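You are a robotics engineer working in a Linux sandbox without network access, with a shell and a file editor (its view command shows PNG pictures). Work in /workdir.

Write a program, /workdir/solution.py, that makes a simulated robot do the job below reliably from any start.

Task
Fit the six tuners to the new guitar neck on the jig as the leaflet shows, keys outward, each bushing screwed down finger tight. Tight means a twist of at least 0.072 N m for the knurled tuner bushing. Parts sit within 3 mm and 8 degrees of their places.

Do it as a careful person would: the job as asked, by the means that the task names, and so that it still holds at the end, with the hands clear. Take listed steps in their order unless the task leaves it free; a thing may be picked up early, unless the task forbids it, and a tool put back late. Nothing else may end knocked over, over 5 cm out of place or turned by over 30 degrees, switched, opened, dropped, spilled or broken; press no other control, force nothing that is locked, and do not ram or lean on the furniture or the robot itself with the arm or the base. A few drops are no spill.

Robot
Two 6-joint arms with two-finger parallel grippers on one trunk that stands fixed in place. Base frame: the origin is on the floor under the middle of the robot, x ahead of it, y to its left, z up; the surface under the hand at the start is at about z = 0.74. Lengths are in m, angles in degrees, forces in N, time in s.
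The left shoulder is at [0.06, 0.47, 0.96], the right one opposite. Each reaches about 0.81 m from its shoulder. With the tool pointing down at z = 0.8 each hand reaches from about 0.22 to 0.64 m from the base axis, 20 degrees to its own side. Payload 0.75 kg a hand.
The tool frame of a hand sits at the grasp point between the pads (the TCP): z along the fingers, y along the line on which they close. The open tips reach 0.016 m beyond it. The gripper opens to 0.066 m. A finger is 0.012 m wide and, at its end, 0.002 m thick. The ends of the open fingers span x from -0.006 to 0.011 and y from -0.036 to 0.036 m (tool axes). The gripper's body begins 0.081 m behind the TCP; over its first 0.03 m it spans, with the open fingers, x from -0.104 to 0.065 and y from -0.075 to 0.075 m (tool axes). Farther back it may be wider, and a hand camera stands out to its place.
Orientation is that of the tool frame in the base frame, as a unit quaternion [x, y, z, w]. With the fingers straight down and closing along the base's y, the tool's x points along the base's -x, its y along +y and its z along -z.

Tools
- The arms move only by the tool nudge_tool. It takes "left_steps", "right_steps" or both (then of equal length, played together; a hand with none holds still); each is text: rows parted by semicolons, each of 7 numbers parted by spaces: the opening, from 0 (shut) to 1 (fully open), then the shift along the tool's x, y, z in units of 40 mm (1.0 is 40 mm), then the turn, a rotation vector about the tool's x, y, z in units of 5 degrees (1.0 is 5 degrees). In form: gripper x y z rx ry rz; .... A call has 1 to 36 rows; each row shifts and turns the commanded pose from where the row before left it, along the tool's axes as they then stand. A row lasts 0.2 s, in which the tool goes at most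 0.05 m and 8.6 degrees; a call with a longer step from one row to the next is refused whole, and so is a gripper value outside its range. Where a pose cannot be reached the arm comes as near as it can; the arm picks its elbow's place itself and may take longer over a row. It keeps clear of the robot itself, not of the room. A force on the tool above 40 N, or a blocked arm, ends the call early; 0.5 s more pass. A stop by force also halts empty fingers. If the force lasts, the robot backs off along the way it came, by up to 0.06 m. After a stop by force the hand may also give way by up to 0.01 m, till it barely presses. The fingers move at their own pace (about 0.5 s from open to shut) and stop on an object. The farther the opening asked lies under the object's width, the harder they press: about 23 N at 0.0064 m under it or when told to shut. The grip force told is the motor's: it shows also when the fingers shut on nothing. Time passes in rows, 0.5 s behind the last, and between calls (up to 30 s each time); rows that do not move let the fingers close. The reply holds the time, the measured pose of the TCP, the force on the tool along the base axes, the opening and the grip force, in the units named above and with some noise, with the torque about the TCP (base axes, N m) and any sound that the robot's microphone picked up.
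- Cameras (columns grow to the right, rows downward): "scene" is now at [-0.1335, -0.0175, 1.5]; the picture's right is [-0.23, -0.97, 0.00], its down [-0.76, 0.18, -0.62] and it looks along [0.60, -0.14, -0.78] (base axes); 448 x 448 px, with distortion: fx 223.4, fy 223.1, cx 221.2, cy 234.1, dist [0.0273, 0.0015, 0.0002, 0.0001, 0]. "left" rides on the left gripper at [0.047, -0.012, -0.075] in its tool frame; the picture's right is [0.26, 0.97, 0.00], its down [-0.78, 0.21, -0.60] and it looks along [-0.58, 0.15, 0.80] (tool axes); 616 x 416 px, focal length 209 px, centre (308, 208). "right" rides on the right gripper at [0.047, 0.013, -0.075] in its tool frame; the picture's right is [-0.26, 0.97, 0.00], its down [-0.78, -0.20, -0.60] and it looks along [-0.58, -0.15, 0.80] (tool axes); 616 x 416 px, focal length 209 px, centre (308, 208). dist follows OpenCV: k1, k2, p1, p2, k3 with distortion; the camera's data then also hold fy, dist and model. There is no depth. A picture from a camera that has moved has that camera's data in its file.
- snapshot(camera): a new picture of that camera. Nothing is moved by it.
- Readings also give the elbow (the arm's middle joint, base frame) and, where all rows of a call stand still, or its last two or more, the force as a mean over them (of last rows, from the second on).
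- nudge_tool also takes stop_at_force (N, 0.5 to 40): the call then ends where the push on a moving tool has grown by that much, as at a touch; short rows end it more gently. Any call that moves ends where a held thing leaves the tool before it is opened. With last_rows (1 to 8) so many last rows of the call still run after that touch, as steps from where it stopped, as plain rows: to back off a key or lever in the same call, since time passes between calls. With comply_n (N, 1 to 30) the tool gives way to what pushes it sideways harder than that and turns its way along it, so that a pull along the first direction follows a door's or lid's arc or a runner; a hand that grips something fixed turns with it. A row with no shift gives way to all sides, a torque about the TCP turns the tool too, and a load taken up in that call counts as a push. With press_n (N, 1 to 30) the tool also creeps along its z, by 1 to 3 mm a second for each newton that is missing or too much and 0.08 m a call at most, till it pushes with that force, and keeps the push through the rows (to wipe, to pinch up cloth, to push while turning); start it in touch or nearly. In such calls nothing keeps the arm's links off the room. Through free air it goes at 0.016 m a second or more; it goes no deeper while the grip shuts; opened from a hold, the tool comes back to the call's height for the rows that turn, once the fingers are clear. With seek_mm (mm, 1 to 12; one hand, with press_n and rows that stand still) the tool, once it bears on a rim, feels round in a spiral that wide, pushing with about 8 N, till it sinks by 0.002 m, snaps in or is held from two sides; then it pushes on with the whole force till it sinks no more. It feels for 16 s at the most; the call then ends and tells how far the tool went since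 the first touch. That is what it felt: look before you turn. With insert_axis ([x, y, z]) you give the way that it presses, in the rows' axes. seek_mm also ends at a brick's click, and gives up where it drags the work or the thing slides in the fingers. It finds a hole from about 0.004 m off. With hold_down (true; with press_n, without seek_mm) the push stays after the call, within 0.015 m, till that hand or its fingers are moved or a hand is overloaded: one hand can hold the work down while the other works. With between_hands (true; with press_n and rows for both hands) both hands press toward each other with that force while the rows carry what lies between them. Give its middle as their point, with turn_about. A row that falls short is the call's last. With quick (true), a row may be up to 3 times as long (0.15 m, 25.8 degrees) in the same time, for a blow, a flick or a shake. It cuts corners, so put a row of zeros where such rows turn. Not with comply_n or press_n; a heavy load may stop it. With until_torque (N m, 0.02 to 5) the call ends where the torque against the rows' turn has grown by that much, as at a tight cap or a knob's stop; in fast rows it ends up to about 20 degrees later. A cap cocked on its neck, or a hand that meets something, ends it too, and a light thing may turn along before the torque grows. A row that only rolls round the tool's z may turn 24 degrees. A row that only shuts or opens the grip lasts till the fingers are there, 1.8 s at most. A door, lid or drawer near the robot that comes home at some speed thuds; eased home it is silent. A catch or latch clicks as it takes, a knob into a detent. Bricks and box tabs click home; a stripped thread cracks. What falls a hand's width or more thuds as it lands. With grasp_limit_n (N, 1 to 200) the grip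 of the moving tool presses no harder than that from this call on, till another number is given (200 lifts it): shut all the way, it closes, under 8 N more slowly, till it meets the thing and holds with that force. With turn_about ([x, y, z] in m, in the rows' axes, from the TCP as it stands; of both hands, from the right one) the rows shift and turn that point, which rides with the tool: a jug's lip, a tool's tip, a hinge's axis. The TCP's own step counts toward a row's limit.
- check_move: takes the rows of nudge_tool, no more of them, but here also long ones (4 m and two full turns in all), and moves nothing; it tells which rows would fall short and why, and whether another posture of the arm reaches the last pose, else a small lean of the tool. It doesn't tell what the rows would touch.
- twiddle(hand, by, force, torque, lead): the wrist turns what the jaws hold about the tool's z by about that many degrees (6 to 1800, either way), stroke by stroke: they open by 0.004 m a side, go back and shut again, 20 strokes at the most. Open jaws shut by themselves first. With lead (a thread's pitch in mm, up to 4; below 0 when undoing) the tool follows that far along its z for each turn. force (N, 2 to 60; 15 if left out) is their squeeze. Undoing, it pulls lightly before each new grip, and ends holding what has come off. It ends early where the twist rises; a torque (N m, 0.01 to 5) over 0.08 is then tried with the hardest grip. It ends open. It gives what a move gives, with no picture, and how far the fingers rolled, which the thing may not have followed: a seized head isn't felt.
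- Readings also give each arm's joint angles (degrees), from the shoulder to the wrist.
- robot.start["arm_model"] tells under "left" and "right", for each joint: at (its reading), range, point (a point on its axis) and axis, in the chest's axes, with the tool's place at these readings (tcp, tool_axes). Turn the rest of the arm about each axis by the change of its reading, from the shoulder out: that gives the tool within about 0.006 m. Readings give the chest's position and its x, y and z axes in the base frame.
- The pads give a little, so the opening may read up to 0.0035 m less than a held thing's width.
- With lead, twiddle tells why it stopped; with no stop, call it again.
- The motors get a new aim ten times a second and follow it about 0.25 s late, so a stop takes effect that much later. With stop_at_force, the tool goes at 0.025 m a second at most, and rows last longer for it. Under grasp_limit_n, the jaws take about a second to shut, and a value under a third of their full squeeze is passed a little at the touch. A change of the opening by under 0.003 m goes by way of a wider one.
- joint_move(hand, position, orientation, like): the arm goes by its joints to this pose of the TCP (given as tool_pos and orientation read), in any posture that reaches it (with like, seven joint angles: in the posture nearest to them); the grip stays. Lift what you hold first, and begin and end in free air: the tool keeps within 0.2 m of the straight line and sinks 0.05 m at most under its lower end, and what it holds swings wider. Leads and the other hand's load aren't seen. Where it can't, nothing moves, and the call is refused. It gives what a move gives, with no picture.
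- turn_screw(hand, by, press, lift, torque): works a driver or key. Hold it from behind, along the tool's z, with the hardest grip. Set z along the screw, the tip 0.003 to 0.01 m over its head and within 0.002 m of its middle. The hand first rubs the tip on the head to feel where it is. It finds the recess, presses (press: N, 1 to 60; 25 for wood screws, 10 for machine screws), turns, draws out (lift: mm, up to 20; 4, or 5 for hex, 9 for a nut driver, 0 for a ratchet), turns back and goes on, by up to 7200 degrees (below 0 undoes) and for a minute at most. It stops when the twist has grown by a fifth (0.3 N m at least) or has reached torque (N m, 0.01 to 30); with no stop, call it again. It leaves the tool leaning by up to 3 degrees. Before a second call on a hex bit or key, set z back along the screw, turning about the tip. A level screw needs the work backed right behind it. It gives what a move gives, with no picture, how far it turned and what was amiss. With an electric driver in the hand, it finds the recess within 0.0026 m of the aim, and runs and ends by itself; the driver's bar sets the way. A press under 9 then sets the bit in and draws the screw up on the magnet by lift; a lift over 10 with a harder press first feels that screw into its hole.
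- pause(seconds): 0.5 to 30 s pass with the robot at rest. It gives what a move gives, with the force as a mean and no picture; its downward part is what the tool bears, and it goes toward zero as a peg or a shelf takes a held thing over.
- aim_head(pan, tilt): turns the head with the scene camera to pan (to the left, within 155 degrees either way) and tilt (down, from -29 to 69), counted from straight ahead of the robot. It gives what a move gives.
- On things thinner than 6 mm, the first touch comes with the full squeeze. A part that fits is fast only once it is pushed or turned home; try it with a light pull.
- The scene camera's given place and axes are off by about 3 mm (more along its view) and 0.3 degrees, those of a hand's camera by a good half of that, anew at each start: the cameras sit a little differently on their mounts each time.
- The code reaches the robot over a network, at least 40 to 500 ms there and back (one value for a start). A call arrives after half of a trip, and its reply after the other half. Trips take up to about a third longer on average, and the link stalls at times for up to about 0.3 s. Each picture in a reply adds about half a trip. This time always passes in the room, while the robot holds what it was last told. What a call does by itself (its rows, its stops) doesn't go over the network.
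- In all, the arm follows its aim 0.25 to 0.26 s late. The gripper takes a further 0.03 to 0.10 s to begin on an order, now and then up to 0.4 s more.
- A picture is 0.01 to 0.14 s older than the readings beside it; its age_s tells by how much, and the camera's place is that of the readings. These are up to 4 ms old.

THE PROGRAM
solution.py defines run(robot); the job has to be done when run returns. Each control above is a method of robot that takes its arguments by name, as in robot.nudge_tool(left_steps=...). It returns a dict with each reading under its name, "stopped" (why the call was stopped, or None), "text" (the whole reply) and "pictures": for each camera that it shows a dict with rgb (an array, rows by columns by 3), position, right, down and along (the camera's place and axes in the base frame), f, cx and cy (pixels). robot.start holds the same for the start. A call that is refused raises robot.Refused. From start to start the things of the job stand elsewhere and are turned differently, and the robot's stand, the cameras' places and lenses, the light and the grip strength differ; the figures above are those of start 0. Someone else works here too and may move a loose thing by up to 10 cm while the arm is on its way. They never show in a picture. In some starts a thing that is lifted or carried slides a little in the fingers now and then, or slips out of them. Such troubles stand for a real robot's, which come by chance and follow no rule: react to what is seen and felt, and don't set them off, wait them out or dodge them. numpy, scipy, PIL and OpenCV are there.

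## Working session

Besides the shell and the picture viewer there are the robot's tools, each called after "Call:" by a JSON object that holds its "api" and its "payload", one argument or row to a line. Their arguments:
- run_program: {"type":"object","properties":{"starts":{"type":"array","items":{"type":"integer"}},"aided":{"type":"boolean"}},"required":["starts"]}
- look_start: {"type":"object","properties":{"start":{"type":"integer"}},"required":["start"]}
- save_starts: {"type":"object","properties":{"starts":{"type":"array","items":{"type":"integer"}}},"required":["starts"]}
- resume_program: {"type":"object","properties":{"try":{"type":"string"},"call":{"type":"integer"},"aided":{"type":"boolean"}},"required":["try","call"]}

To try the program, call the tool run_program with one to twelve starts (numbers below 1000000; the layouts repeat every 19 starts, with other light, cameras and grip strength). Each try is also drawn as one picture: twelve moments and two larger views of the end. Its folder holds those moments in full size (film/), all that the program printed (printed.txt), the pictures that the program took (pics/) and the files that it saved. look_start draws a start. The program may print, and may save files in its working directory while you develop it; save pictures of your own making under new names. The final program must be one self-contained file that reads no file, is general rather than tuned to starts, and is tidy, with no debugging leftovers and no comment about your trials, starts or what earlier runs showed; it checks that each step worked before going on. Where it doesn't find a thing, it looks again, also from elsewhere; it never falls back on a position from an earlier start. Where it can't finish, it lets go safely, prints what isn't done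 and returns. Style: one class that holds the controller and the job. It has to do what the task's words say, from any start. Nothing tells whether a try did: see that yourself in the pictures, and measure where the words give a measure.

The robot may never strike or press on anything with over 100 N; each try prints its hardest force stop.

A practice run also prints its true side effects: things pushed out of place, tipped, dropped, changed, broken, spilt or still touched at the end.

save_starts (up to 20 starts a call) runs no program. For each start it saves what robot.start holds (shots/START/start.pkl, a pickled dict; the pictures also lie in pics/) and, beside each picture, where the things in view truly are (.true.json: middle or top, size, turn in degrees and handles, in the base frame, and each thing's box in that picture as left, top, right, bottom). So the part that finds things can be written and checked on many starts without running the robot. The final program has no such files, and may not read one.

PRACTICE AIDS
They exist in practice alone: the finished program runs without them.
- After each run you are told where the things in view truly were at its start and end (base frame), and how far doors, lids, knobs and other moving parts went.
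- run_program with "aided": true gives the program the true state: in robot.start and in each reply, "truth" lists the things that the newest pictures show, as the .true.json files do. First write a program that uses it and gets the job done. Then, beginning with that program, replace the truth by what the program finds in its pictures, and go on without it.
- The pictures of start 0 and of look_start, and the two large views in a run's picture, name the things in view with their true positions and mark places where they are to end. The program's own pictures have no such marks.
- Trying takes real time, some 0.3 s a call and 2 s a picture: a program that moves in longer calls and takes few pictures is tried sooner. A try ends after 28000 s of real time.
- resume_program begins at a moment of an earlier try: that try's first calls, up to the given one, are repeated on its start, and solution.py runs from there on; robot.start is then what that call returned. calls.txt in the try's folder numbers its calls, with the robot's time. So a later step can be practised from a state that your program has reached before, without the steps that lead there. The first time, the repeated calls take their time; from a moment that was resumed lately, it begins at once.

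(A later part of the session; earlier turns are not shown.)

```bash
cd /workdir && cat src/g_plan.py src/h_job.py dev/harness.py dev/common.py
```

```text
    # ------------------------------------------------------------ planning

    def terrain(self, without=None, parts=True):
        """A map of the heights of all that stands on the table, a millimetre to a cell."""
        things = [(SHAPES[name], self.pose(name)) for name in LANDMARKS] + [(SHAPES["stand"], self.stand)]
        things += [(SHAPES[part.kind], self.place_of(part)) for part in self.parts if parts and part is not without]
        things.append((SHAPES["leaflet"], self.pose("jig")))
        heights = np.full(MAP_SIZE, TABLE, np.float32)
        for corners in sorted((carry(pose, item.corners) for body, pose in things for item in body.blocks),
                              key=lambda corners: corners[:, 2].max()):
            cv2.fillConvexPoly(heights, cv2.convexHull(np.stack(cells(corners)[::-1], 1)), float(corners[:, 2].max()))
        return cv2.dilate(heights, np.ones((4, 4)))

    def rough_readings(self, hand, tools):
        errors = self.state[SLOTS[hand]]
        return backward(hand, shifted(tools, -errors[FRAME_TERMS][:3])) - errors[:6]

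    def strain(self, hand, tools):
        """How awkward tool poses are for an arm; endless where it cannot take them."""
        costs = np.full(tools.shape[:-2], np.inf)
        lean = np.pi - tilt(tools)
        likely = lean < 62 * DEG
        joints = self.rough_readings(hand, tools[likely])
        room = np.minimum(leeway(joints), leeway(self.rough_readings(hand, shifted(tools[likely], 0.05 * UP))))
        awkward = (0.5 * (lean[likely] / (45 * DEG)) ** 2 + np.exp(-room / (4 * DEG))
                   + 2 * np.exp(-(joints[:, 2] - 37 * DEG) / (10 * DEG)) + 0.15 * (joints[:, 5] / np.pi * 2) ** 2
                   + 0.5 * np.maximum(tools[likely][:, 2, 0], 0) + 4 * tools[likely][:, 2, 1] ** 2)
        costs[likely] = np.where((room > 0) & (abs(tools[likely][:, 2, 1]) < 0.45), awkward, np.inf)
        return costs

    def tightness(self, hand, tools, opening, terrain):
        """How near tool poses bring a hand to the terrain; endless where it would touch."""
        points, margins = hand_points(hand, opening)
        costs = np.zeros(len(tools))
        for first in range(0, len(tools), 200):
            places = carry(tools[first:first + 200], points)
            gaps = (places[..., 2] - terrain[cells(places)] - margins).min(1)
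            costs[first:first + 200] = np.where(gaps > -0.3 * MM, 0.7 * np.exp(-abs(gaps) / (3 * MM)), np.inf)
        return costs

    def ease(self, kind, pose, grasps, terrain=None):
        """For each hand and grasp, the cost of its best turn at a part's pose, and which turn that is."""
        tools = pose @ grasps
        costs = np.array([self.strain(hand, tools) for hand in HANDS])
        for hand, row in zip(HANDS, costs):
            able = np.isfinite(row)
            if terrain is not None and able.any():
                row[able] += self.tightness(hand, tools[able], PINCH_WIDTH[kind] + GRIP_MARGIN, terrain)
        return costs.min(2), costs.argmin(2)

    def clear_spots(self, terrain):
        """Level places on and round the board with nothing near them, those in easy reach first."""
        size = np.ones((2 * 40 + 1,) * 2)
        level = cv2.dilate(terrain, size) - cv2.erode(terrain, size) < 0.5 * MM
        spots = carry(self.pose("board"), lattice(np.arange(-0.15, 0.17, 0.01), np.arange(-0.25, 0.2, 0.01), [0]))
        spots[:, 2] = terrain[cells(spots)]
        spots = spots[level[cells(spots)] & (spots[:, 2] < TABLE + (BOARD_TOP + 1) * MM)]
        chosen = []
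        for score in (lambda spot: max(distance(spot[:2], SHOULDER[hand][:2]) for hand in HANDS),
                      lambda spot: abs(distance(spot[:2], SHOULDER["left"][:2]) - 0.43)):
            apart = (spot for spot in sorted(spots, key=score) if all(distance(spot, other) > 0.05 for other in chosen))
            for spot in islice(apart, 3):
                chosen.append(spot)
        return chosen

    def stops(self, part, terrain):
        """Where a part can be left on the way: for each stop its pose at rest, then others from which it drops into that."""
        rests, now = [np.eye(3)], self.place_of(part) if part.pose is None else part.pose
        if tilt(now) > 60 * DEG:
            rests += [now[:3, :3]] + [about(1, 90 * DEG)] * (part.kind == "bushing")
        stops = []
        for rest in rests:
            slants = [np.eye(3)]
            if tilt(now) > 60 * DEG and part.kind == "tuner" and rest[2, 2] == 1:
                slants += [about(axis, angle * DEG) for axis in (0, 1) for angle in (-20, 20)]
            if part.kind == "bushing" and abs(rest[2, 2]) < 0.01:
                slants += [about(1, angle * DEG) for angle in (-15, 15)]
            turns = np.arange(1 if part.kind == "bushing" and abs(rest[2, 2]) > 0.9 else 24) * 15 * DEG
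            poses = grounded(part.kind, frame(about(2, turns)[:, None] @ rest @ np.array(slants)))
            stops += [stop for spot in self.clear_spots(terrain) for stop in shifted(poses, spot)]
        return stops

    def route(self, part, goal, holder=None, direct=False):
        """The first leg of the easiest way to bring a part to its goal: hand, grasp, and where to set it down."""
        kind, terrain = part.kind, self.terrain(part)
        grasps, extra = GRASPS[kind].poses, GRASPS[kind].costs
        if holder:
            own = frame(about(2, np.arange(grasps.shape[1]) * 15 * DEG)) @ inverse(part.grip)
            grasps, extra = np.vstack([grasps, own[None]]), np.r_[extra, -REGRASP / 2]
            first, turns = np.full((2, len(grasps)), np.inf), np.zeros((2, len(grasps)), int)
            first[HANDS.index(holder), -1], terrain = 0, terrain - 1.5 * MM
        else:
            first, turns = self.ease(kind, part.pose, grasps, terrain)

        def tables(stop, terrain=None):
            costs = np.array([self.ease(kind, pose, grasps, terrain)[0].ravel() for pose in stop])
            return np.minimum(costs[0], costs.min(0) + SLANT), costs[0]

        stops, checked, extra, first = [goal[None]], {0}, np.tile(extra, 2), first.ravel()
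        both = [tables(stops[0], terrain)]
        if (first + both[0][0] + extra).min() > EASY_ROUTE and not direct:
            stops += self.stops(part, terrain)
            both += [tables(stop) for stop in stops[1:]]
        put, take = np.swapaxes(both, 0, 1)
        while True:
            remaining = np.r_[0, np.full(len(stops) - 1, np.inf)]
            for _ in range(4):
                onward = (put + remaining[:, None]).min(0) + extra
                remaining[1:] = (take[1:] + onward).min(1) + REGRASP
            if not np.isfinite((first + onward).min()):
                return None
            lead = np.argmin(first + onward)
            way = [np.argmin(put[:, lead] + remaining)]
            while way[-1] and len(way) < 5:
                way.append(np.argmin(put[:, np.argmin(take[way[-1]] + onward)] + remaining))
            if checked.issuperset(way):
                break
            for stop in set(way) - checked:
                put[stop], take[stop] = tables(stops[stop], terrain)
                checked.add(stop)
        (side, index), stop = divmod(lead, len(grasps)), stops[way[0]]
        costs, there = np.array([self.ease(kind, pose, grasps[index:index + 1], terrain) for pose in stop])[:, :, side, 0].T
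        slant = np.argmin(costs + SLANT * (np.arange(len(stop)) > 0))
        return Record(hand=HANDS[side], grasp=grasps[index, turns[side, index]], legs=len(way), rest=stop[0],
                      tool=stop[slant] @ grasps[index, int(there[slant])], cost=(first + onward).min())

    def stroke_arc(self, part):
        """The hand and the tool poses, in a bushing's seat, of the easiest clockwise stroke on it."""
        terrain, seat, choices = self.terrain(part), self.seat_pose("bushing", part.seat), []
        headings = np.arange(0, -540, -ARC_STEP / DEG) * DEG
        for lean in np.array([0, 12, 22, 30, 37, 43, 48, 53, -12, -22, -30, -37]) * DEG:
            aside = np.full(len(headings), np.clip(lean / (8 * DEG), -3.8, 3.8))
            depth = (2.4 - (5 - abs(aside)) * abs(np.sin(lean))) / np.cos(lean)
            arc = pinch("bushing", headings, lean, aside, depth)
            for hand in HANDS:
                costs = self.strain(hand, seat @ arc)
                able = np.isfinite(costs)
                costs[able] += self.tightness(hand, seat @ arc[able], PINCH_WIDTH["bushing"] + GRIP_MARGIN, terrain)
                for steps in (30, 24, 18, 14, 11, 8, 6, 4, 3, 2):
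                    worst = np.lib.stride_tricks.sliding_window_view(costs, steps + 1).max(1)
                    choices.append((worst.min() + 14 / steps, hand, arc[worst.argmin():][:steps + 1]))
        cost, hand, arc = min(choices, key=lambda choice: choice[0])
        if not np.isfinite(cost):
            raise Mishap("there is no room to turn a bushing")
        return hand, arc

    def vantage(self, hands, target, reach, sight, heading):
        """The hand and the tool pose from which a point is best seen from a distance, about along a sight line."""
        headings, leans, farther = lattice(np.arange(-180, 180, 15) * DEG, np.arange(-30, 61, 10) * DEG, (1, 1.2, 1.45, 1.8)).T
        terrain, choices = np.maximum(self.terrain(), TABLE + 50 * MM), []
        for hand in hands:
            mount = self.arms[hand].mount
            spots = carry(mount, reach * farther[:, None] * unit(np.array([0, -0.55, 1])))
            tools = frame(leaning(headings, leans), target) @ frame(origin=-spots)
            lines = unit(target - carry(tools, mount[:3, 3]))
            costs = self.strain(hand, tools) + 8 * (1 - lines @ unit(sight)) + 3 * (farther - 1) + self.arms[hand].parked
            if heading is not None:
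                costs += 2 * (1 - np.cos(headings - heading))
            best = np.argsort(costs)[:400]
            costs = costs[best] + self.tightness(hand, shifted(tools[best], -10 * MM * UP), FULL_OPENING, terrain)
            choices.append((costs.min(), hand, tools[best[costs.argmin()]]))
        cost, hand, tool = min(choices, key=lambda choice: choice[0])
        if not np.isfinite(cost):
            raise Mishap("a place is out of sight")
        return hand, tool

    def look_at(self, target, reach, sight=-UP, hands=HANDS, heading=None):
        hand, tool = self.vantage(hands, target, reach, sight, heading)
        self.travel(hand, tool, FULL_OPENING)
        return self.look(hand)

    # ------------------------------------------------------------ the job

    def get_bearings(self):
        """Finds the jig, the board and the neck, and calibrates both arms on them."""
        for hand in HANDS:
            self.jump(hand, backward(hand, frame(leaning(0, 0), SHOULDER[hand] + PARKING)))
            self.arms[hand].parked = True
        self.find_landmarks()
        views = []
        for hand, name, spot, reach, heading in (
                ("right", "jig", (-70, 130), 0.36, 0), ("right", "jig", (0, 215), 0.2, 50), ("right", "neck", (0, -230), 0.26, -30),
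                ("right", "board", (-70, -100), 0.24, 70),
                ("left", "board", (0, -60), 0.38, 0), ("left", "jig", (0, 215), 0.24, -50), ("left", "board", (90, -10), 0.26, 0),
                ("left", "board", (0, 90), 0.26, 60), ("left", "board", (-100, 20), 0.26, 0), ("left", "board", (-30, -90), 0.26, -70)):
            views.append(self.look_at(carry(self.pose(name), np.r_[spot, 10] * MM), reach, hands=[hand], heading=heading * DEG))
        return views

    def pick(self, hand, part, grasp):
        """Takes a part from where it lies and measures how it sits in the fingers."""
        arm, width = self.arms[hand], PINCH_WIDTH[part.kind]
        self.grip(hand, width + GRIP_MARGIN)
        self.settle(hand, shifted(part.pose @ grasp, 9 * MM * UP), 0.9 * MM)
        self.sink(hand, self.tool(hand)[2, 3] - (part.pose @ grasp)[2, 3] - 0.8 * MM)
        self.grip(hand, 0)
        part.grip = inverse(self.tool(hand)) @ part.pose
        part.width, part.seat, arm.held = width, None, part
        self.rise(hand, 22 * MM)
        self.check_hold(hand)
        self.measure_grip(hand, self.look(hand), 2)

    def release(self, hand):
        part = self.arms[hand].held
        part.pose, self.arms[hand].held = self.place_of(part), None
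        self.grip(hand, part.width + GRIP_MARGIN)
        self.rise(hand, 30 * MM)

    def fetch(self, part, goal):
        """Brings a part into a hand that can take it to its goal, setting it down on the way as needed."""
        while True:
            leg = self.route(part, goal)
            tool = part.pose @ leg.grasp
            self.travel(leg.hand, shifted(tool, 25 * MM * (UP - tool[:3, 2])), FULL_OPENING)
            self.refit(self.look(leg.hand), part)
            self.pick(leg.hand, part, leg.grasp)
            leg = self.route(part, goal, leg.hand)
            if leg.final:
                return leg
            self.travel(leg.hand, shifted(leg.tool, 12 * MM * UP))
            self.measure_grip(leg.hand, self.look(leg.hand), 1)
            self.arrive(leg.hand, shifted(leg.pose @ inverse(part.grip), 4 * MM * UP))
            self.sink(leg.hand, self.place_of(part)[2, 3] - leg.pose[2, 3] + 2 * MM)
            self.release(leg.hand)
            part.pose = leg.pose
import os, pickle, time, traceback, copy
np.set_printoptions(precision=2, suppress=True, linewidth=200)
KIND={'machine head tuner':'tuner','knurled tuner bushing':'bushing','tuner jig':'jig','tuner board':'board','new guitar neck':'neck'}
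def tpose(t):
    k=KIND[t['name']]; R=about(2,(t['yaw']+90)*DEG); c=np.array(t['centre'],float)
    if k=='tuner': return frame(R,c-R@[.0135,0,0]+[0,0,t['foot_top_z'][0]-c[2]])
    return frame(R,[c[0],c[1],t['foot_top_z'][0]])
def fmt(s): return '(%s | %s)'%(' '.join('%.1f'%(x/MM) for x in s[:3]),' '.join('%.1f'%(x/DEG) for x in s[3:]))
def brief(a):
    if isinstance(a,Record) and hasattr(a,'kind'): return '%s@%s'%(a.kind,np.round(a.pose[:3,3]/MM).astype(int))
    if isinstance(a,np.ndarray) and a.shape==(4,4): return '%s/%.0f'%(np.round(a[:3,3]/MM).astype(int),180-tilt(a)/DEG)
    if isinstance(a,np.ndarray) and a.shape==(3,): return str(np.round(a/MM,1))
    if isinstance(a,Record) and hasattr(a,'legs'): return 'leg(%s n%d c%.1f %s)'%(a.hand,a.legs,a.cost,brief(a.tool))
    if isinstance(a,Record) and hasattr(a,'image'): return 'view%d'%a.number
    if isinstance(a,(float,np.floating)): return '%.4g'%a
    if isinstance(a,(tuple,list)): return '['+' '.join(map(brief,a[:6]))+']'
    return str(a)[:60]
class Spy:
    def __init__(s,robot,dev): s.r=robot; s.dev=dev; s.start=robot.start; s.Refused=robot.Refused
    def __getattr__(s,name):
        def f(**k):
            d=s.dev; d.calls+=1; r=getattr(s.r,name)(**k)
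            if 'truth' in r and name=='snapshot': d.truth=r['truth']
            if 't' in r: d.t=r['t']
            if name!='snapshot':
                h='left' if 'left_steps' in k or k.get('hand')=='left' else 'right'
                extra=[l for l in r['text'].split('\n') if not l.startswith(('left','right','chest','t:','head'))]
                extra=[l for l in extra if not l.startswith('stops so')]
                if r['stopped'] or extra: d.note('  !',name,*(extra or [r['stopped']]))
                d.replies.append((d.calls,name,k,{a:b for a,b in r.items() if a not in('pictures','truth','text')}))
            return r
        return f
class Dev(TunerFitter):
    TRACE=()
    def __init__(s,robot):
        s.calls=0; s.t=0; s.views=[]; s.replies=[]; s.truth=robot.start.get('truth'); s.depth=0; s.npic=0; s.folder=os.getcwd()
        s.logf=open('log.txt','w'); ck=globals().get('RESUME')
        if ck and 't' in robot.start and robot.start['t']>1:
            s.robot,s.reply=Spy(robot,s),robot.start; s.restore('/workdir/runs/'+(ck if isinstance(ck,str) else ck(robot.start['t'],int(s.folder.split('start')[-1].split('_')[0])))+'.pkl')
        else: super().__init__(Spy(robot,s))
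    def note(s,*a): print('%4d %6.1f'%(s.calls,s.t),' '*s.depth,*a,file=s.logf,flush=True)
    def snapshot(s,camera):
        v=super().snapshot(camera); s.npic+=1; v.number=s.npic; s.flush(); s.last=v; return v
    def flush(s):
        v=getattr(s,'last',None)
        if v is not None:
            s.views.append(dict(number=v.number,camera=v.camera,pose=v.pose,tool=getattr(v,'tool',None),focal=v.focal,centre=v.centre,call=s.calls,
                width=s.reply.get(v.camera+'_width'),joints=getattr(v,'joints',None),truth=getattr(v,'truth',None),**getattr(v,'then',{})))
        s.last=None
    def mark(s,v):
        v.truth=s.truth; v.then=dict(marks={n:s.pose(n) for n in s.origins},parts=[(p.kind,s.place_of(p),p.seat) for p in s.parts],agreement=dict(getattr(v,'agreement',{})),
                    held=[i for i,p in enumerate(s.parts) if any(a.held is p for a in s.arms.values())])
    def order(s,control,**k):
        if getattr(s,'last',None) is not None and not hasattr(s.last,'then'): s.mark(s.last)
        return super().order(control,**k)
    def look(s,camera):
        t=time.process_time(); v=super().look(camera); s.note('look',v.number,camera,' '.join('%s%.2f'%(n[0],a) for n,a in v.agreement.items()),'%.1fs'%(time.process_time()-t)); return v
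    def checkpoint(s,tag):
        pickle.dump({k:v for k,v in vars(s).items() if k not in('robot','logf','views','replies','last','folder','npic','reply')},open('ck_%s.pkl'%tag,'wb')); s.note('CHECKPOINT',tag,'call',s.calls)
    def restore(s,path):
        vars(s).update(pickle.load(open(path,'rb'))); s.depth=0
    def finish(s):
        if getattr(s,'last',None) is not None and not hasattr(s.last,'then'): s.mark(s.last)
        s.flush(); pickle.dump(dict(views=s.views,replies=s.replies),open('views.pkl','wb'))
    def true_part(s,kind,near):
        c=[t for t in s.truth or [] if KIND.get(t['name'])==kind]
        return min(c,key=lambda t:distance(t['centre'],near)) if c else None
def traced(name):
    inner=getattr(TunerFitter,name)
    def f(s,*a,**k):
        quiet=name in('arrive','refit','measure_grip','route','grip')
        if not quiet: s.note(name,*map(brief,a))
        s.depth+=1
        try: r=inner(s,*a,**k)
        except Mishap as e: s.note('MISHAP',e); raise
        finally: s.depth-=1
        if quiet:
            more=''
            if name=='measure_grip': g=s.arms[a[0]].held; more='pinch %s axis %s'%(brief(carry(g.grip,PINCH_POINT[g.kind])),g.grip[:3,2].round(3)*100)
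            if name=='grip': more='width %.1f force %.1f'%(s.reply[a[0]+'_width']/MM,s.reply[a[0]+'_finger_force'])
            s.note(name,*map(brief,a),'->',brief(r),more)
        return r
    setattr(Dev,name,f)
for _n in 'arrive refit measure_grip route grip pick release fetch park'.split():
    if hasattr(TunerFitter,_n): traced(_n)
def run(robot):
    d=Dev(robot)
    try: experiment(d)
    except Exception: d.note(traceback.format_exc()); print(traceback.format_exc()[-400:])
    finally: d.finish()
def truth_parts(d):
    seen={}
    for v in d.views+[dict(truth=d.truth)]:
        for t in v['truth'] or []:
            if KIND.get(t['name']) in('tuner','bushing'): seen[tuple(np.round(t['centre'],2))]=t
    b=[t for v in d.views for t in v['truth'] or [] if t['name']=='tuner board'][0]; d.gauge=(d.pose('board')[:3,3]-b['centre'])*(1,1,0)
    for t in seen.values():
        P=shifted(tpose(t),d.gauge)
        if t['tilt']>170: P=P@frame(about(0,np.pi),[0,0,.015])
        if all(distance(p.pose[:3,3],P[:3,3])>.01 for p in d.parts): d.parts.append(Record(kind=KIND[t['name']],pose=P,seat=None,tilt=t['tilt']))
def tr(d,part):
    t=d.true_part(part.kind,d.place_of(part)[:3,3]); return (t['centre'],t['yaw'],t['tilt'],t['foot_top_z']) if t else None
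```

```bash
cd /workdir && cat dev/util.py dev/d18.py dev/replay.py dev/t13.py dev/t6.py dev/t1.py dev/x9.py dev/x4.py dev/x5.py dev/x6.py dev/x7.py dev/x8.py tools/build.py; ls runs
```

```text
from sol import *
import sol,pickle,json,time
np.set_printoptions(precision=3,suppress=True,linewidth=200)
KIND={'machine head tuner':'tuner','knurled tuner bushing':'bushing','tuner jig':'jig','tuner board':'board','new guitar neck':'neck'}
def truth0(k):
    out={}
    for f in ('scene','left','right'):
        for t in json.load(open(f'/workdir/shots/{k}/pics/000_{f}.true.json'))['things']: out[(t['name'],tuple(t['centre']))]=t
    return list(out.values())
def tpose(t):
    k=KIND[t['name']]; R=about(2,(t['yaw']+90)*DEG); c=np.array(t['centre'],float)
    if k in('jig','board'):
        if R[1,1]<0: R=R@about(2,np.pi)
        return frame(R,[c[0],c[1],TABLE])
    if k=='neck':
        if R[1,1]<0: R=R@about(2,np.pi)
        return frame(R,c+R@[0,.2703,0]+[0,0,t['foot_top_z'][0]-c[2]])
    if k=='tuner': return frame(R,c-R@[.0135,0,0]+[0,0,t['foot_top_z'][0]-c[2]])
    return frame(R,[c[0],c[1],t['foot_top_z'][0]])
def fmt(s): return '(%s mm | %s deg)'%(' '.join('%.1f'%(x/MM) for x in s[:3]),' '.join('%.2f'%(x/DEG) for x in s[3:]))
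def draw(view,items,scale=2,crop=None):
    im=cv2.resize(view.image.clip(0,255).astype(np.uint8),None,fx=scale,fy=scale,interpolation=cv2.INTER_CUBIC)
    for body,pose,col in items:
        e=outline(body,carry(inverse(pose),view.pose[:3,3])); px=project(view,carry(pose,e.points)); ok=shows(view,px) if col!=(0,255,255) else shows(view,px,0*view.hidden)
        for u in (px[ok]+.5)*scale-.5: cv2.circle(im,(int(u[0]*8),int(u[1]*8)),6,col,-1,shift=3)
    if crop is not None:
        c,h=crop; x,y=((np.array(c)+.5)*scale).astype(int); h=int(h*scale)
        im=cv2.copyMakeBorder(im,2*h,2*h,2*h,2*h,cv2.BORDER_CONSTANT); x=np.clip(x,-h,im.shape[1]-3*h); y=np.clip(y,-h,im.shape[0]-3*h); im=im[y+h:y+3*h,x+h:x+3*h]
    return im
def grid(ims,cols,out='/tmp/m.png'):
    h=max(i.shape[0] for i in ims);w=max(i.shape[1] for i in ims)
    W=np.zeros((h*((len(ims)+cols-1)//cols),w*cols,3),np.uint8)
    for k,i in enumerate(ims): W[k//cols*h:k//cols*h+i.shape[0],k%cols*w:k%cols*w+i.shape[1]]=i
    cv2.imwrite(out,W[...,::-1])
class Fake:
    def __init__(s,start): s.start=start; s.now=start
    def snapshot(s,camera): return s.now
import glob
class Run:
    def __init__(s,run):
        s.D=pickle.load(open(f'/workdir/runs/{run}/views.pkl','rb')); s.views={v['number']:v for v in s.D['views']}; s.replies=s.D['replies']
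        s.files=sorted((f for f in glob.glob(f'/workdir/runs/{run}/pics/*.png') if not f.split('/')[-1].startswith('000')),key=lambda f:int(f.split('/')[-1].split('_')[0]))
        s.files=s.files[len(s.files)-len(s.views):] if len(s.files)>len(s.views) else s.files
    def view(s,n,grow=4):
        d=s.views[n]; im=cv2.imread(s.files[n-1])[...,::-1].astype(np.float32)
        v=Record(image=im,hidden=np.zeros(im.shape[:2],np.uint8),**d)
        if v.camera in HANDS: v.fingers=finger_shape(v.width); paint(v.hidden,v,v.fingers.blocks,v.tool,1,grow=grow)
        return v
    def show(s,n,scale=2,crop=None,plain=False):
        v=s.view(n); items=[]
        if not plain and hasattr(v,'marks'):
            items=[(SHAPES[k],p,(255,0,255)) for k,p in v.marks.items()]+[(SHAPES[k],p,(0,255,0) if i in v.held else (255,0,0)) for i,(k,p,seat) in enumerate(v.parts)]
        im=draw(v,items,scale,crop); cv2.putText(im,str(n),(4,16),0,.6,(255,255,0),2); return im
from util import *
import re
STARTS=[19,22,24,25,28,29,30,32,34,35,36,27]
def load(k):
    R=Run(f'018_start{k}'); f=TunerFitter.__new__(TunerFitter)
    class Record_(Record): pass
    vars(f).update(pickle.load(open(f'/workdir/runs/018_start{k}/ck_survey.pkl','rb'))); f.parts=[]
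    P=[]
    for l in open(f'/workdir/runs/018_start{k}/log.txt'):
        m=re.search(r'PART (\w+) ([\d.]+) (\d+) \[(.*?)\]',l)
        if m:
            c=np.array(m[4].split(),float)*MM
            if P and distance(P[-1].point,c)<1e-4: P[-1].views.append(int(m[3]))
            else: P.append(Record(kind=m[1],tilt=float(m[2]),views=[int(m[3])],point=c))
    T={}
    for v in R.views.values():
        for t in v['truth'] or []:
            if KIND.get(t['name']) in('tuner','bushing'): T[tuple(t['centre'])]=t
    for p in P: p.truth=min((t for t in T.values() if KIND[t['name']]==p.kind),key=lambda t:distance(np.array(t['centre'])+f.gauge,p.point)); p.centre=p.truth['centre']+f.gauge
    return R,f,P
if __name__=='__main__':
    import sys
    ims=[]
    for k in STARTS:
        R,f,P=load(k)
        for p in [p for p in P if p.kind==sys.argv[1]]:
            for n in p.views:
                v=R.view(n); u=project(v,p.centre); h=int((.036 if p.kind=='tuner' else .016)*209/((p.centre-v.pose[:3,3])@v.pose[:3,2]))
                im=cv2.resize(cv2.getRectSubPix(v.image,(2*h,2*h),tuple(map(float,u))),(130,130),interpolation=cv2.INTER_CUBIC).clip(0,255).astype(np.uint8)
                cv2.putText(im,'%d/%d %d'%(k,n,p.tilt),(2,10),0,.35,(0,255,255),1); ims.append(im)
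    grid(ims,12)
from util import *
import sys
class Replay:
    def __init__(s,run):
        s.R=Run(run); s.dir=f'/workdir/runs/{run}/pics/'; s.n=1
        s.start=dict(s.R.replies[0][3]); s.start['pictures']={}
        k=int(run.split('start')[1])
        for h in HANDS:
            j=read_joints(s.start,h); p=s.pic(s.dir+f'000_{h}.png'); s.start['pictures'][h]=p
    def pic(s,f):
        d=json.load(open(f[:-4]+'.json')); d['rgb']=cv2.imread(f)[...,::-1]; return d
    def snapshot(s,camera): return dict(pictures={camera:s.pic(s.R.files[s.n-1])})
    def goto(s,f,n):
        s.n=n; c=int(s.R.files[n-1].split('/')[-1].split('_')[0]); f.reply=[r for r in s.R.replies if r[0]<c][-1][3]
    def fitter(s,run):
        f=TunerFitter(s); old=pickle.load(open(f'/workdir/runs/{run}/ck_survey.pkl','rb'))
        for h in HANDS: f.arms[h].mount=old['arms'][h].mount
        s.goto(f,1); f.find_landmarks(); return f
def true_marks(R):
    T={}
    for v in R.views.values():
        for t in v['truth'] or []:
            if KIND.get(t['name']) in LANDMARKS: T[KIND[t['name']]]=tpose(t)
    return T
if __name__=='__main__':
    run=sys.argv[1]; r=Replay(run); f=r.fitter(run); T=true_marks(r.R)
    for n in range(2,len(r.R.views)+1):
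        r.goto(f,n); v=f.snapshot(r.R.views[n]['camera']); p=v.pose.copy(); f.drift(v.camera,v.joints); b=[f.blur(v,m) for m in LANDMARKS]; f.register(v)
        G=f.pose('jig')@inverse(T['jig'])
        print(n,v.camera[0],(v.joints/DEG).round().astype(int),'innov',fmt(step_to(p,v.pose)),'blur',np.round(b,1),' '.join('%s%.2f'%(m[0],a) for m,a in v.agreement.items()),'board',np.round(step_to(G@T['board'],f.pose('board'))[[0,1,5]]/[MM,MM,DEG],1))
from replay import *
from d18 import STARTS
ims=[]
for k in STARTS:
    R=Run(f'018_start{k}'); o=[k]; old=pickle.load(open(f'/workdir/runs/018_start{k}/ck_survey.pkl','rb'))
    for h,ns in (('right',(2,3,4,5)),('left',(6,7,8,9,10,11))):
        ag=[]
        for n in ns:
            v=R.view(n); ag.append(agreement(find_edges(v,outline(v.fingers,carry(inverse(v.tool),v.pose[:3,3])),v.tool,2,0*v.hidden)))
        o+=[h[0],np.round(ag,2),fmt(old['state'][SLOTS[h]][MOUNT_TERMS])]
    print(*o)
    if k in(34,36,19): ims.append(draw(v,[(v.fingers,v.tool,(0,255,255))],2)[220:700,250:1000])
grid(ims,2)
from d18 import *
ims=[]
for k in STARTS:
    R,f,P=load(k); J=f.pose('jig')
    pts=carry(J,np.stack(np.broadcast_arrays(np.arange(.125,-.272,-.0015)[:,None],np.arange(.75,-.1,-.0015)[None],.012),-1))
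    S=W=0; t=time.time()
    for n in range(2,12):
        v=R.view(n); h=v.hidden.copy(); paint(h,v,SHAPES['neck'].blocks,f.pose('neck'),1,grow=2)
        o,w=oddness(v,pts,h); S=S+o*w; W=W+w
    m=cv2.GaussianBlur(S/(W+5),(0,0),3); print(k,time.time()-t,sorted(round(float(m[distance(pts[...,:2],p.centre[:2])<(.02 if p.kind=='tuner' else .008)].max()),2) for p in P))
    im=cv2.applyColorMap((m*400).clip(0,255).astype(np.uint8),cv2.COLORMAP_TURBO)[...,::-1].copy(); im[W<5]//=3
    for p in P:
        i,j=np.unravel_index(distance(pts[...,:2],p.centre[:2]).argmin(),m.shape); cv2.circle(im,(int(j),int(i)),20 if p.kind=='tuner' else 10,(255,255,255),1)
    ims.append(im)
grid(ims,3)
from util import *
ims=[]
def err(f,T): return ' '.join('%s(%.0f %.0f %.1f)'%(n[0],*(step_to(T[n],f.pose(n))[[0,1,5]]/[MM,MM,DEG])) for n in LANDMARKS if n in T)
for k in range(19):
    st=pickle.load(open(f'/workdir/shots/{k}/start.pkl','rb')); f=TunerFitter(Fake(st)); t=time.time()
    v=f.find_landmarks(); T={KIND[x['name']]:tpose(x) for x in truth0(k) if x['name'] in KIND}
    o=[k,'%.1f'%(time.time()-t),err(f,T),*['%.2f'%a for a in v.agreement.values()]]
    for h in HANDS:
        t=time.time(); v=f.look(h); o+=['| %.1fs'%(time.time()-t),' '.join('%s%.2f'%(n[0],a) for n,a in v.agreement.items())]
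    print(*o,err(f,T))
def experiment(d):
    d.get_bearings(); truth_parts(d); parts,d.parts=d.parts,[]; d.checkpoint('survey')
    for p in sorted(parts,key=lambda p:np.arctan2(p.pose[1,3]-.47,p.pose[0,3])):
        c=carry(p.pose,[.03,0,.006] if p.kind=='tuner' else [0,0,.008])
        t=d.true_part(p.kind,c)
        v=d.look_at(c,.13); d.note('PART',p.kind,p.tilt,v.number,brief(c),brief(v.pose[:3,3]-c))
        way=unit((c-SHOULDER[v.camera])*(1,1,0))
        v=d.look_at(c,.13,way-UP,hands=[v.camera]); d.note('PART',p.kind,p.tilt,v.number,brief(c),brief(v.pose[:3,3]-c))
def insert(d,h,part,seat,off=(0,0)):
    S=lambda: d.seat_pose('tuner',seat)
    goal=lambda z: shifted(S()@inverse(part.grip),np.r_[off,z]*MM)
    rel=lambda: fmt(step_to(S(),d.place_of(part)))
    d.settle(h,goal(6.5),0.4*MM); at=rel()
    d.sink(h,d.place_of(part)[2,3]-S()[2,3]+2*MM); before=rel()
    d.doubt('jig',.3*MM,.05*DEG)
    d.measure_grip(h,d.look(h),1); d.note('RESULT',at,before,rel(),tr(d,part),d.pose('jig')[:2,3]*1000)
    return (d.place_of(part)-S())[2,3]<1.7*MM
def experiment(d):
    k=int(d.folder.split('start')[-1])
    d.get_bearings(); truth_parts(d); d.checkpoint('survey')
    tuners=[p for p in d.parts if p.kind=='tuner' and p.tilt<3]
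    if k in(14,1):
        seat=1; part=tuners[0]; h=d.fetch(part,d.seat_pose('tuner',seat)).hand
        d.travel(h,shifted(d.seat_pose('tuner',seat)@inverse(part.grip),14*MM*UP)); d.note(d.joints(h)/DEG)
        for i in range(16):
            d.measure_grip(h,d.look(h),1); insert(d,h,part,seat); d.rise(h,14*MM)
        return
    for seat,part in zip(range(6),tuners):
        h=d.fetch(part,d.seat_pose('tuner',seat)).hand
        d.travel(h,shifted(d.seat_pose('tuner',seat)@inverse(part.grip),14*MM*UP)); d.note(d.joints(h)/DEG)
        for i in range(8):
            d.measure_grip(h,d.look(h),1)
            if insert(d,h,part,seat): break
            d.rise(h,10*MM)
        d.release(h); part.seat=seat
        d.look(h); d.note('AFTER',tr(d,part))
    d.park(h); d.checkpoint('tuners')
RESUME='012_start7/ck_tuners'
def tn(d,name='new guitar neck'):
    t=[t for t in d.truth if t['name']==name]; return t and (t[0]['centre'],t[0]['yaw'],t[0]['tilt'],t[0]['foot_top_z'])
def experiment(d):
    h='right'; arm=d.arms[h]
    G=lambda: d.pose('jig')@frame(origin=np.array([0,POCKETS[0][1],JIG_TOP+HOUSING_TOP-4])*MM)
    rel=lambda: fmt(step_to(G(),d.pose('neck')))
    hs,ls=lattice(np.array([-90,90])*DEG,np.arange(-35,26,5)*DEG).T
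    grasps=frame(leaning(hs,ls),np.array([0,-290,15])*MM)
    cost=d.strain(h,d.pose('neck')@grasps)+d.strain(h,G()@grasps); k=cost.argmin(); grasp=grasps[k]; d.note(hs[k]/DEG,ls[k]/DEG,cost)
    d.look_at('left',carry(d.pose('jig'),np.array([0,215,45])*MM),.2,np.array([0,-1,-1.2])); d.arms['left'].watching=True
    d.travel(h,shifted(d.pose('neck')@grasp,50*MM*UP),FULL_OPENING); d.look(h)
    d.settle(h,shifted(d.pose('neck')@grasp,14*MM*UP),1*MM); d.sink(h,13*MM); d.grip(h,0)
    d.note(fmt(step_to(d.pose('neck')@grasp,d.tool(h))),d.reply['right_force'],d.reply['right_ft_torque'])
    grip=inverse(d.tool(h))@d.pose('neck'); start=d.pose('neck'); d.checkpoint('neckgrip')
    def watch(cams,s=1):
        nonlocal grip
        d.expect('neck',d.tool(h)@grip,s*MM,.3*s*DEG,s*MM,.3*s*DEG)
        for c in cams: d.look(c)
        new=inverse(d.tool(h))@d.pose('neck'); d.note('NECK',rel(),'moved',fmt(step_to(d.tool(h)@grip,d.pose('neck'))),tn(d),d.reply['right_force'],d.reply['right_ft_torque'],(d.joints(h)-arm.aim)/DEG); grip=new
    d.rise(h,35*MM); watch(['right','left'],3)
    d.glide(h,shifted(start,65*MM*UP)@inverse(grip)); watch(['right','left'])
    d.glide(h,shifted(G(),62*MM*UP)@inverse(grip)); arm.arrivals=0
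    for z in (50,42,38):
        d.settle(h,shifted(G(),z*MM*UP)@inverse(grip),.7*MM); watch(['right','left'])
    d.checkpoint('neckhover')
    for dz in (14,14,8,8,8):
        d.sink(h,dz*MM); d.doubt('jig',.3*MM,.05*DEG); watch(['right','left'])
    d.grip(h,FULL_OPENING); d.rise(h,60*MM); d.doubt('neck',1*MM,.3*DEG,1*MM,.3*DEG); d.look('left'); d.look('right'); d.note('END',rel(),tn(d))
    d.look_at(h,carry(d.pose('jig'),np.array([0,-290,45])*MM),.15); d.note('END',rel(),tn(d))
    d.arms['left'].watching=False; d.park(h); d.checkpoint('neck')
RESUME='013_start7/ck_neck'
def experiment(d):
    d.park('left')
    part=min((p for p in d.parts if p.kind=='bushing' and p.tilt<3),key=lambda p:distance(p.pose[:2,3],(.319,.029))); seat=5
    S=lambda: d.seat_pose('bushing',seat)
    leg=d.fetch(part,S()); h=leg.hand
    own=frame(about(2,np.arange(24)*15*DEG))
    def goal(z):
        g=part.grip.copy(); tools=shifted(S(),z*MM*UP)@own@inverse(g); return tools[np.argmax([np.trace(t[:3,:3].T@leg.tool[:3,:3]) for t in tools])]
    rel=lambda: fmt(np.r_[d.place_of(part)[:3,3]-S()[:3,3],d.place_of(part)[:2,2],0])
    d.travel(h,goal(40)); d.measure_grip(h,d.look(h),1); d.checkpoint('bhover')
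    for i in range(6):
        d.settle(h,goal(27),.35*MM); d.measure_grip(h,d.look(h),1); d.note('AT',rel(),tr(d,part))
        for dz in (8,8):
            d.sink(h,dz*MM); d.look(h); d.note('DOWN',rel(),tr(d,part),d.reply[h+'_force'])
        if (d.place_of(part)-S())[2,3]<20*MM: break
        d.rise(h,15*MM)
    for dz in (8,8):
        d.sink(h,dz*MM); d.look(h); d.note('DOWN',rel(),tr(d,part),d.reply[h+'_force'])
    d.checkpoint('bon')
    for i in range(8):
        r=d.order('twiddle',hand=h,by=180,force=15,lead=.75); d.lose_aim(h); d.look(h); d.note('TW',rel(),tr(d,part),d.reply[h+'_ft_torque'])
RESUME='014_start7/ck_bon'
def experiment(d):
    h='right'; arm=d.arms[h]; part=arm.held
    d.sink(h,-7*MM)
    P=d.place_of(part); axis=P[:3,3].copy(); base=d.tool(h); d.note(d.joints(h)/DEG,fmt(step_to(d.seat_pose('bushing',5),P)))
    part.pose=P; arm.held=None
    tq=lambda: '%.3f'%(d.tool(h)[:3,2]@d.reply[h+'_ft_torque'])
    def swing(a,b,dz,**o):
        return d.follow(h,[d.readings_for(h,shifted(swung(base,-UP*t*DEG,axis),dz*MM*UP)) for t in np.linspace(a,b,int(abs(b-a)/7.8)+2)[1:]],**o)
    now=0; a0=-60-d.joints(h)[5]/DEG
    for i in range(18):
        d.grip(h,22*MM); swing(now,a0,-min(i*.3,3)); t0=tq(); d.grip(h,0,grasp_limit_n=15); w=d.reply[h+'_width']; f=d.reply[h+'_finger_force']; ts=[]
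        for k in range(4):
            swing(a0+30*k,a0+30*k+30,-min(i*.3,3)); ts.append(tq()+'/%.2f'%((d.joints(h)-arm.aim)[5]/DEG))
        now=a0+120; d.look(h); d.note('STROKE',i,w,f,t0,*ts,tr(d,part),'z%.1f'%((d.tool(h)-base)[2,3]/MM),d.reply[h+'_force'])
RESUME=lambda t,k:'014_start7/ck_bhover' if t<490 else '014_start7/ck_bon'
def experiment(d):
    h='right'; arm=d.arms[h]; part=arm.held; S=lambda: d.seat_pose('bushing',5)
    if d.reply['t']<490:
        rel=lambda: (d.place_of(part)[:3,3]-S()[:3,3])/MM
        T0=d.tool(h); rng=np.random.default_rng(0)
        for i in range(26):
            off=(0.6,1.1,1.6)[i%3]*np.array([np.cos(i*2.4),np.sin(i*2.4)])+(.4,-.3)
            goal=shifted(T0,S()[:3,3]+np.r_[off,27]*MM-(T0@part.grip)[:3,3])
            d.settle(h,goal,.7*MM); a=rel(); d.sink(h,3*MM); b=rel(); d.sink(h,7*MM); c=rel(); d.grip(h,0)
            d.note('TRY',off,a,b,c,rel()); d.rise(h,14*MM)
            if i%6==5: d.measure_grip(h,d.look(h),1); d.note(tr(d,part))
        return
    P=d.place_of(part); axis=P[:3,3].copy(); base=shifted(d.reply and d.tool(h),0); part.pose=P; arm.held=None
    base=T=d.tool(h)
    tq=lambda: '%.3f'%(d.tool(h)[:3,2]@d.reply[h+'_ft_torque'])
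    d.jump(h,d.joints(h)); d.grip(h,22*MM)
    def swing(a,b,still=0,**o):
        p=[d.readings_for(h,swung(base,-UP*t*DEG,axis)) for t in np.linspace(a,b,int(abs(b-a)/7.8)+2)[1:]]
        return d.follow(h,p+p[-1:]*still,**o)
    now=0
    for i,lim in enumerate((15,20,20,26,26,32,32,200,200,200)):
        d.grip(h,22*MM); swing(now,-70,3); t0=tq(); d.grip(h,0,grasp_limit_n=lim); w=d.reply[h+'_width']; f=d.reply[h+'_finger_force']; ts=[]
        for k in range(3):
            swing(-70+20*k,-50+20*k,3); ts.append(tq())
        for k in range(3): d.order('pause',seconds=.5); ts.append(tq())
        now=-10; d.grip(h,22*MM); d.look(h); t=d.true_part('tuner',(.458,-.152,.781))
        d.note('STROKE',lim,w,f,t0,*ts,tr(d,part),t['centre'],t['yaw'],t['tilt'])
"""build.py [harness.py]: joins src/*.py into solution.py (and dev/sol.py for offline tests)."""
import glob,sys,os
text=''.join(open(f).read() for f in sorted(glob.glob('/workdir/src/[a-z]_*.py')))
open('/workdir/dev/sol.py','w').write(text)
if len(sys.argv)>1:
    if sys.argv[1]!='final':
        for f in sys.argv[1:]: text+='\n\n'+open(f).read()
    compile(text,'solution.py','exec')
    open('/workdir/solution.py','w').write(text)
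print(len(text.split('\n')),'lines')
002_start0
003_start0
004_start1
004_start12
004_start6
004_start7
005_start0
005_start16
005_start9
006_start0
006_start16
006_start6
006_start9
007_start0
007_start1
007_start2
007_start3
007_start4
008_start7
009_start14
009_start26
009_start7
010_start1
010_start14
010_start7
011_start0
011_start1
011_start2
012_start1
012_start14
012_start7
013_start7
014_start7
015_start7
016_start7
017_start7
018_start19
018_start22
018_start24
018_start25
018_start27
018_start28
018_start29
018_start30
018_start32
018_start34
018_start35
018_start36
```

```bash
cd /workdir && python tools/build.py && cd dev && time python t13.py
```

```text
1568 lines
19 r [0.68 0.67 0.62 0.65] (0.3 0.8 1.8 mm | 0.02 0.00 0.00 deg) l [0.57 0.59 0.65 0.65 0.62 0.59] (0.9 -0.3 -2.7 mm | 0.10 -0.04 -0.39 deg)
22 r [0.39 0.37 0.43 0.39] (0.6 -0.3 -2.2 mm | 0.02 0.08 -0.00 deg) l [0.75 0.84 0.86 0.84 0.75 0.81] (0.2 -1.2 -2.1 mm | -0.09 -0.03 -0.22 deg)
24 r [0.27 0.24 0.22 0.26] (-0.0 0.2 -1.0 mm | 0.14 -0.21 0.32 deg) l [0.73 0.83 0.8  0.83 0.72 0.83] (2.1 -0.3 -3.4 mm | -0.01 -0.07 -0.13 deg)
25 r [0.72 0.66 0.59 0.67] (0.7 1.5 -1.3 mm | 0.18 0.01 -0.15 deg) l [0.81 0.82 0.86 0.86 0.79 0.85] (-0.9 -2.0 0.3 mm | -0.17 -0.13 -0.19 deg)
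28 r [0.25 0.24 0.26 0.25] (0.5 -0.1 -1.7 mm | -0.13 0.09 -0.07 deg) l [0.8  0.87 0.86 0.86 0.81 0.74] (-0.8 -0.1 0.8 mm | -0.19 -0.01 -0.20 deg)
29 r [0.26 0.25 0.27 0.31] (0.3 -0.2 -1.7 mm | 0.23 0.29 -0.17 deg) l [0.49 0.69 0.86 0.86 0.84 0.77] (1.1 1.0 0.1 mm | -0.05 -0.19 -0.17 deg)
30 r [0.89 0.87 0.81 0.84] (0.0 1.1 0.2 mm | 0.01 0.12 0.07 deg) l [0.86 0.89 0.82 0.86 0.81 0.77] (-0.8 -0.4 -0.5 mm | -0.13 0.08 -0.24 deg)
32 r [0.39 0.36 0.4  0.37] (1.0 0.3 -2.0 mm | 0.06 -0.12 -0.00 deg) l [0.77 0.9  0.86 0.87 0.8  0.89] (1.7 -0.7 -3.0 mm | -0.02 0.03 -0.12 deg)
34 r [0.32 0.38 0.41 0.43] (-0.2 1.7 0.1 mm | 0.11 0.27 1.01 deg) l [0.25 0.31 0.3  0.28 0.3  0.31] (-0.4 -1.6 -0.9 mm | -0.24 0.07 -1.22 deg)
35 r [0.8  0.77 0.74 0.8 ] (-0.2 -1.3 1.4 mm | 0.13 -0.13 0.19 deg) l [0.75 0.87 0.84 0.87 0.8  0.83] (1.4 -0.4 -0.3 mm | -0.39 -0.07 0.07 deg)
36 r [0.6  0.8  0.78 0.81] (-1.8 -0.7 3.2 mm | 0.05 -0.28 0.15 deg) l [0.39 0.38 0.41 0.37 0.47 0.49] (-1.1 -1.2 4.7 mm | -0.26 -0.09 -0.94 deg)
27 r [0.82 0.86 0.8  0.81] (-0.3 -0.9 1.5 mm | 0.31 0.21 0.11 deg) l [0.54 0.55 0.53 0.54 0.54 0.54] (0.6 -0.2 -1.2 mm | -0.33 0.04 -0.46 deg)
real	0m3.715s
user	0m3.663s
sys	0m0.133s
```

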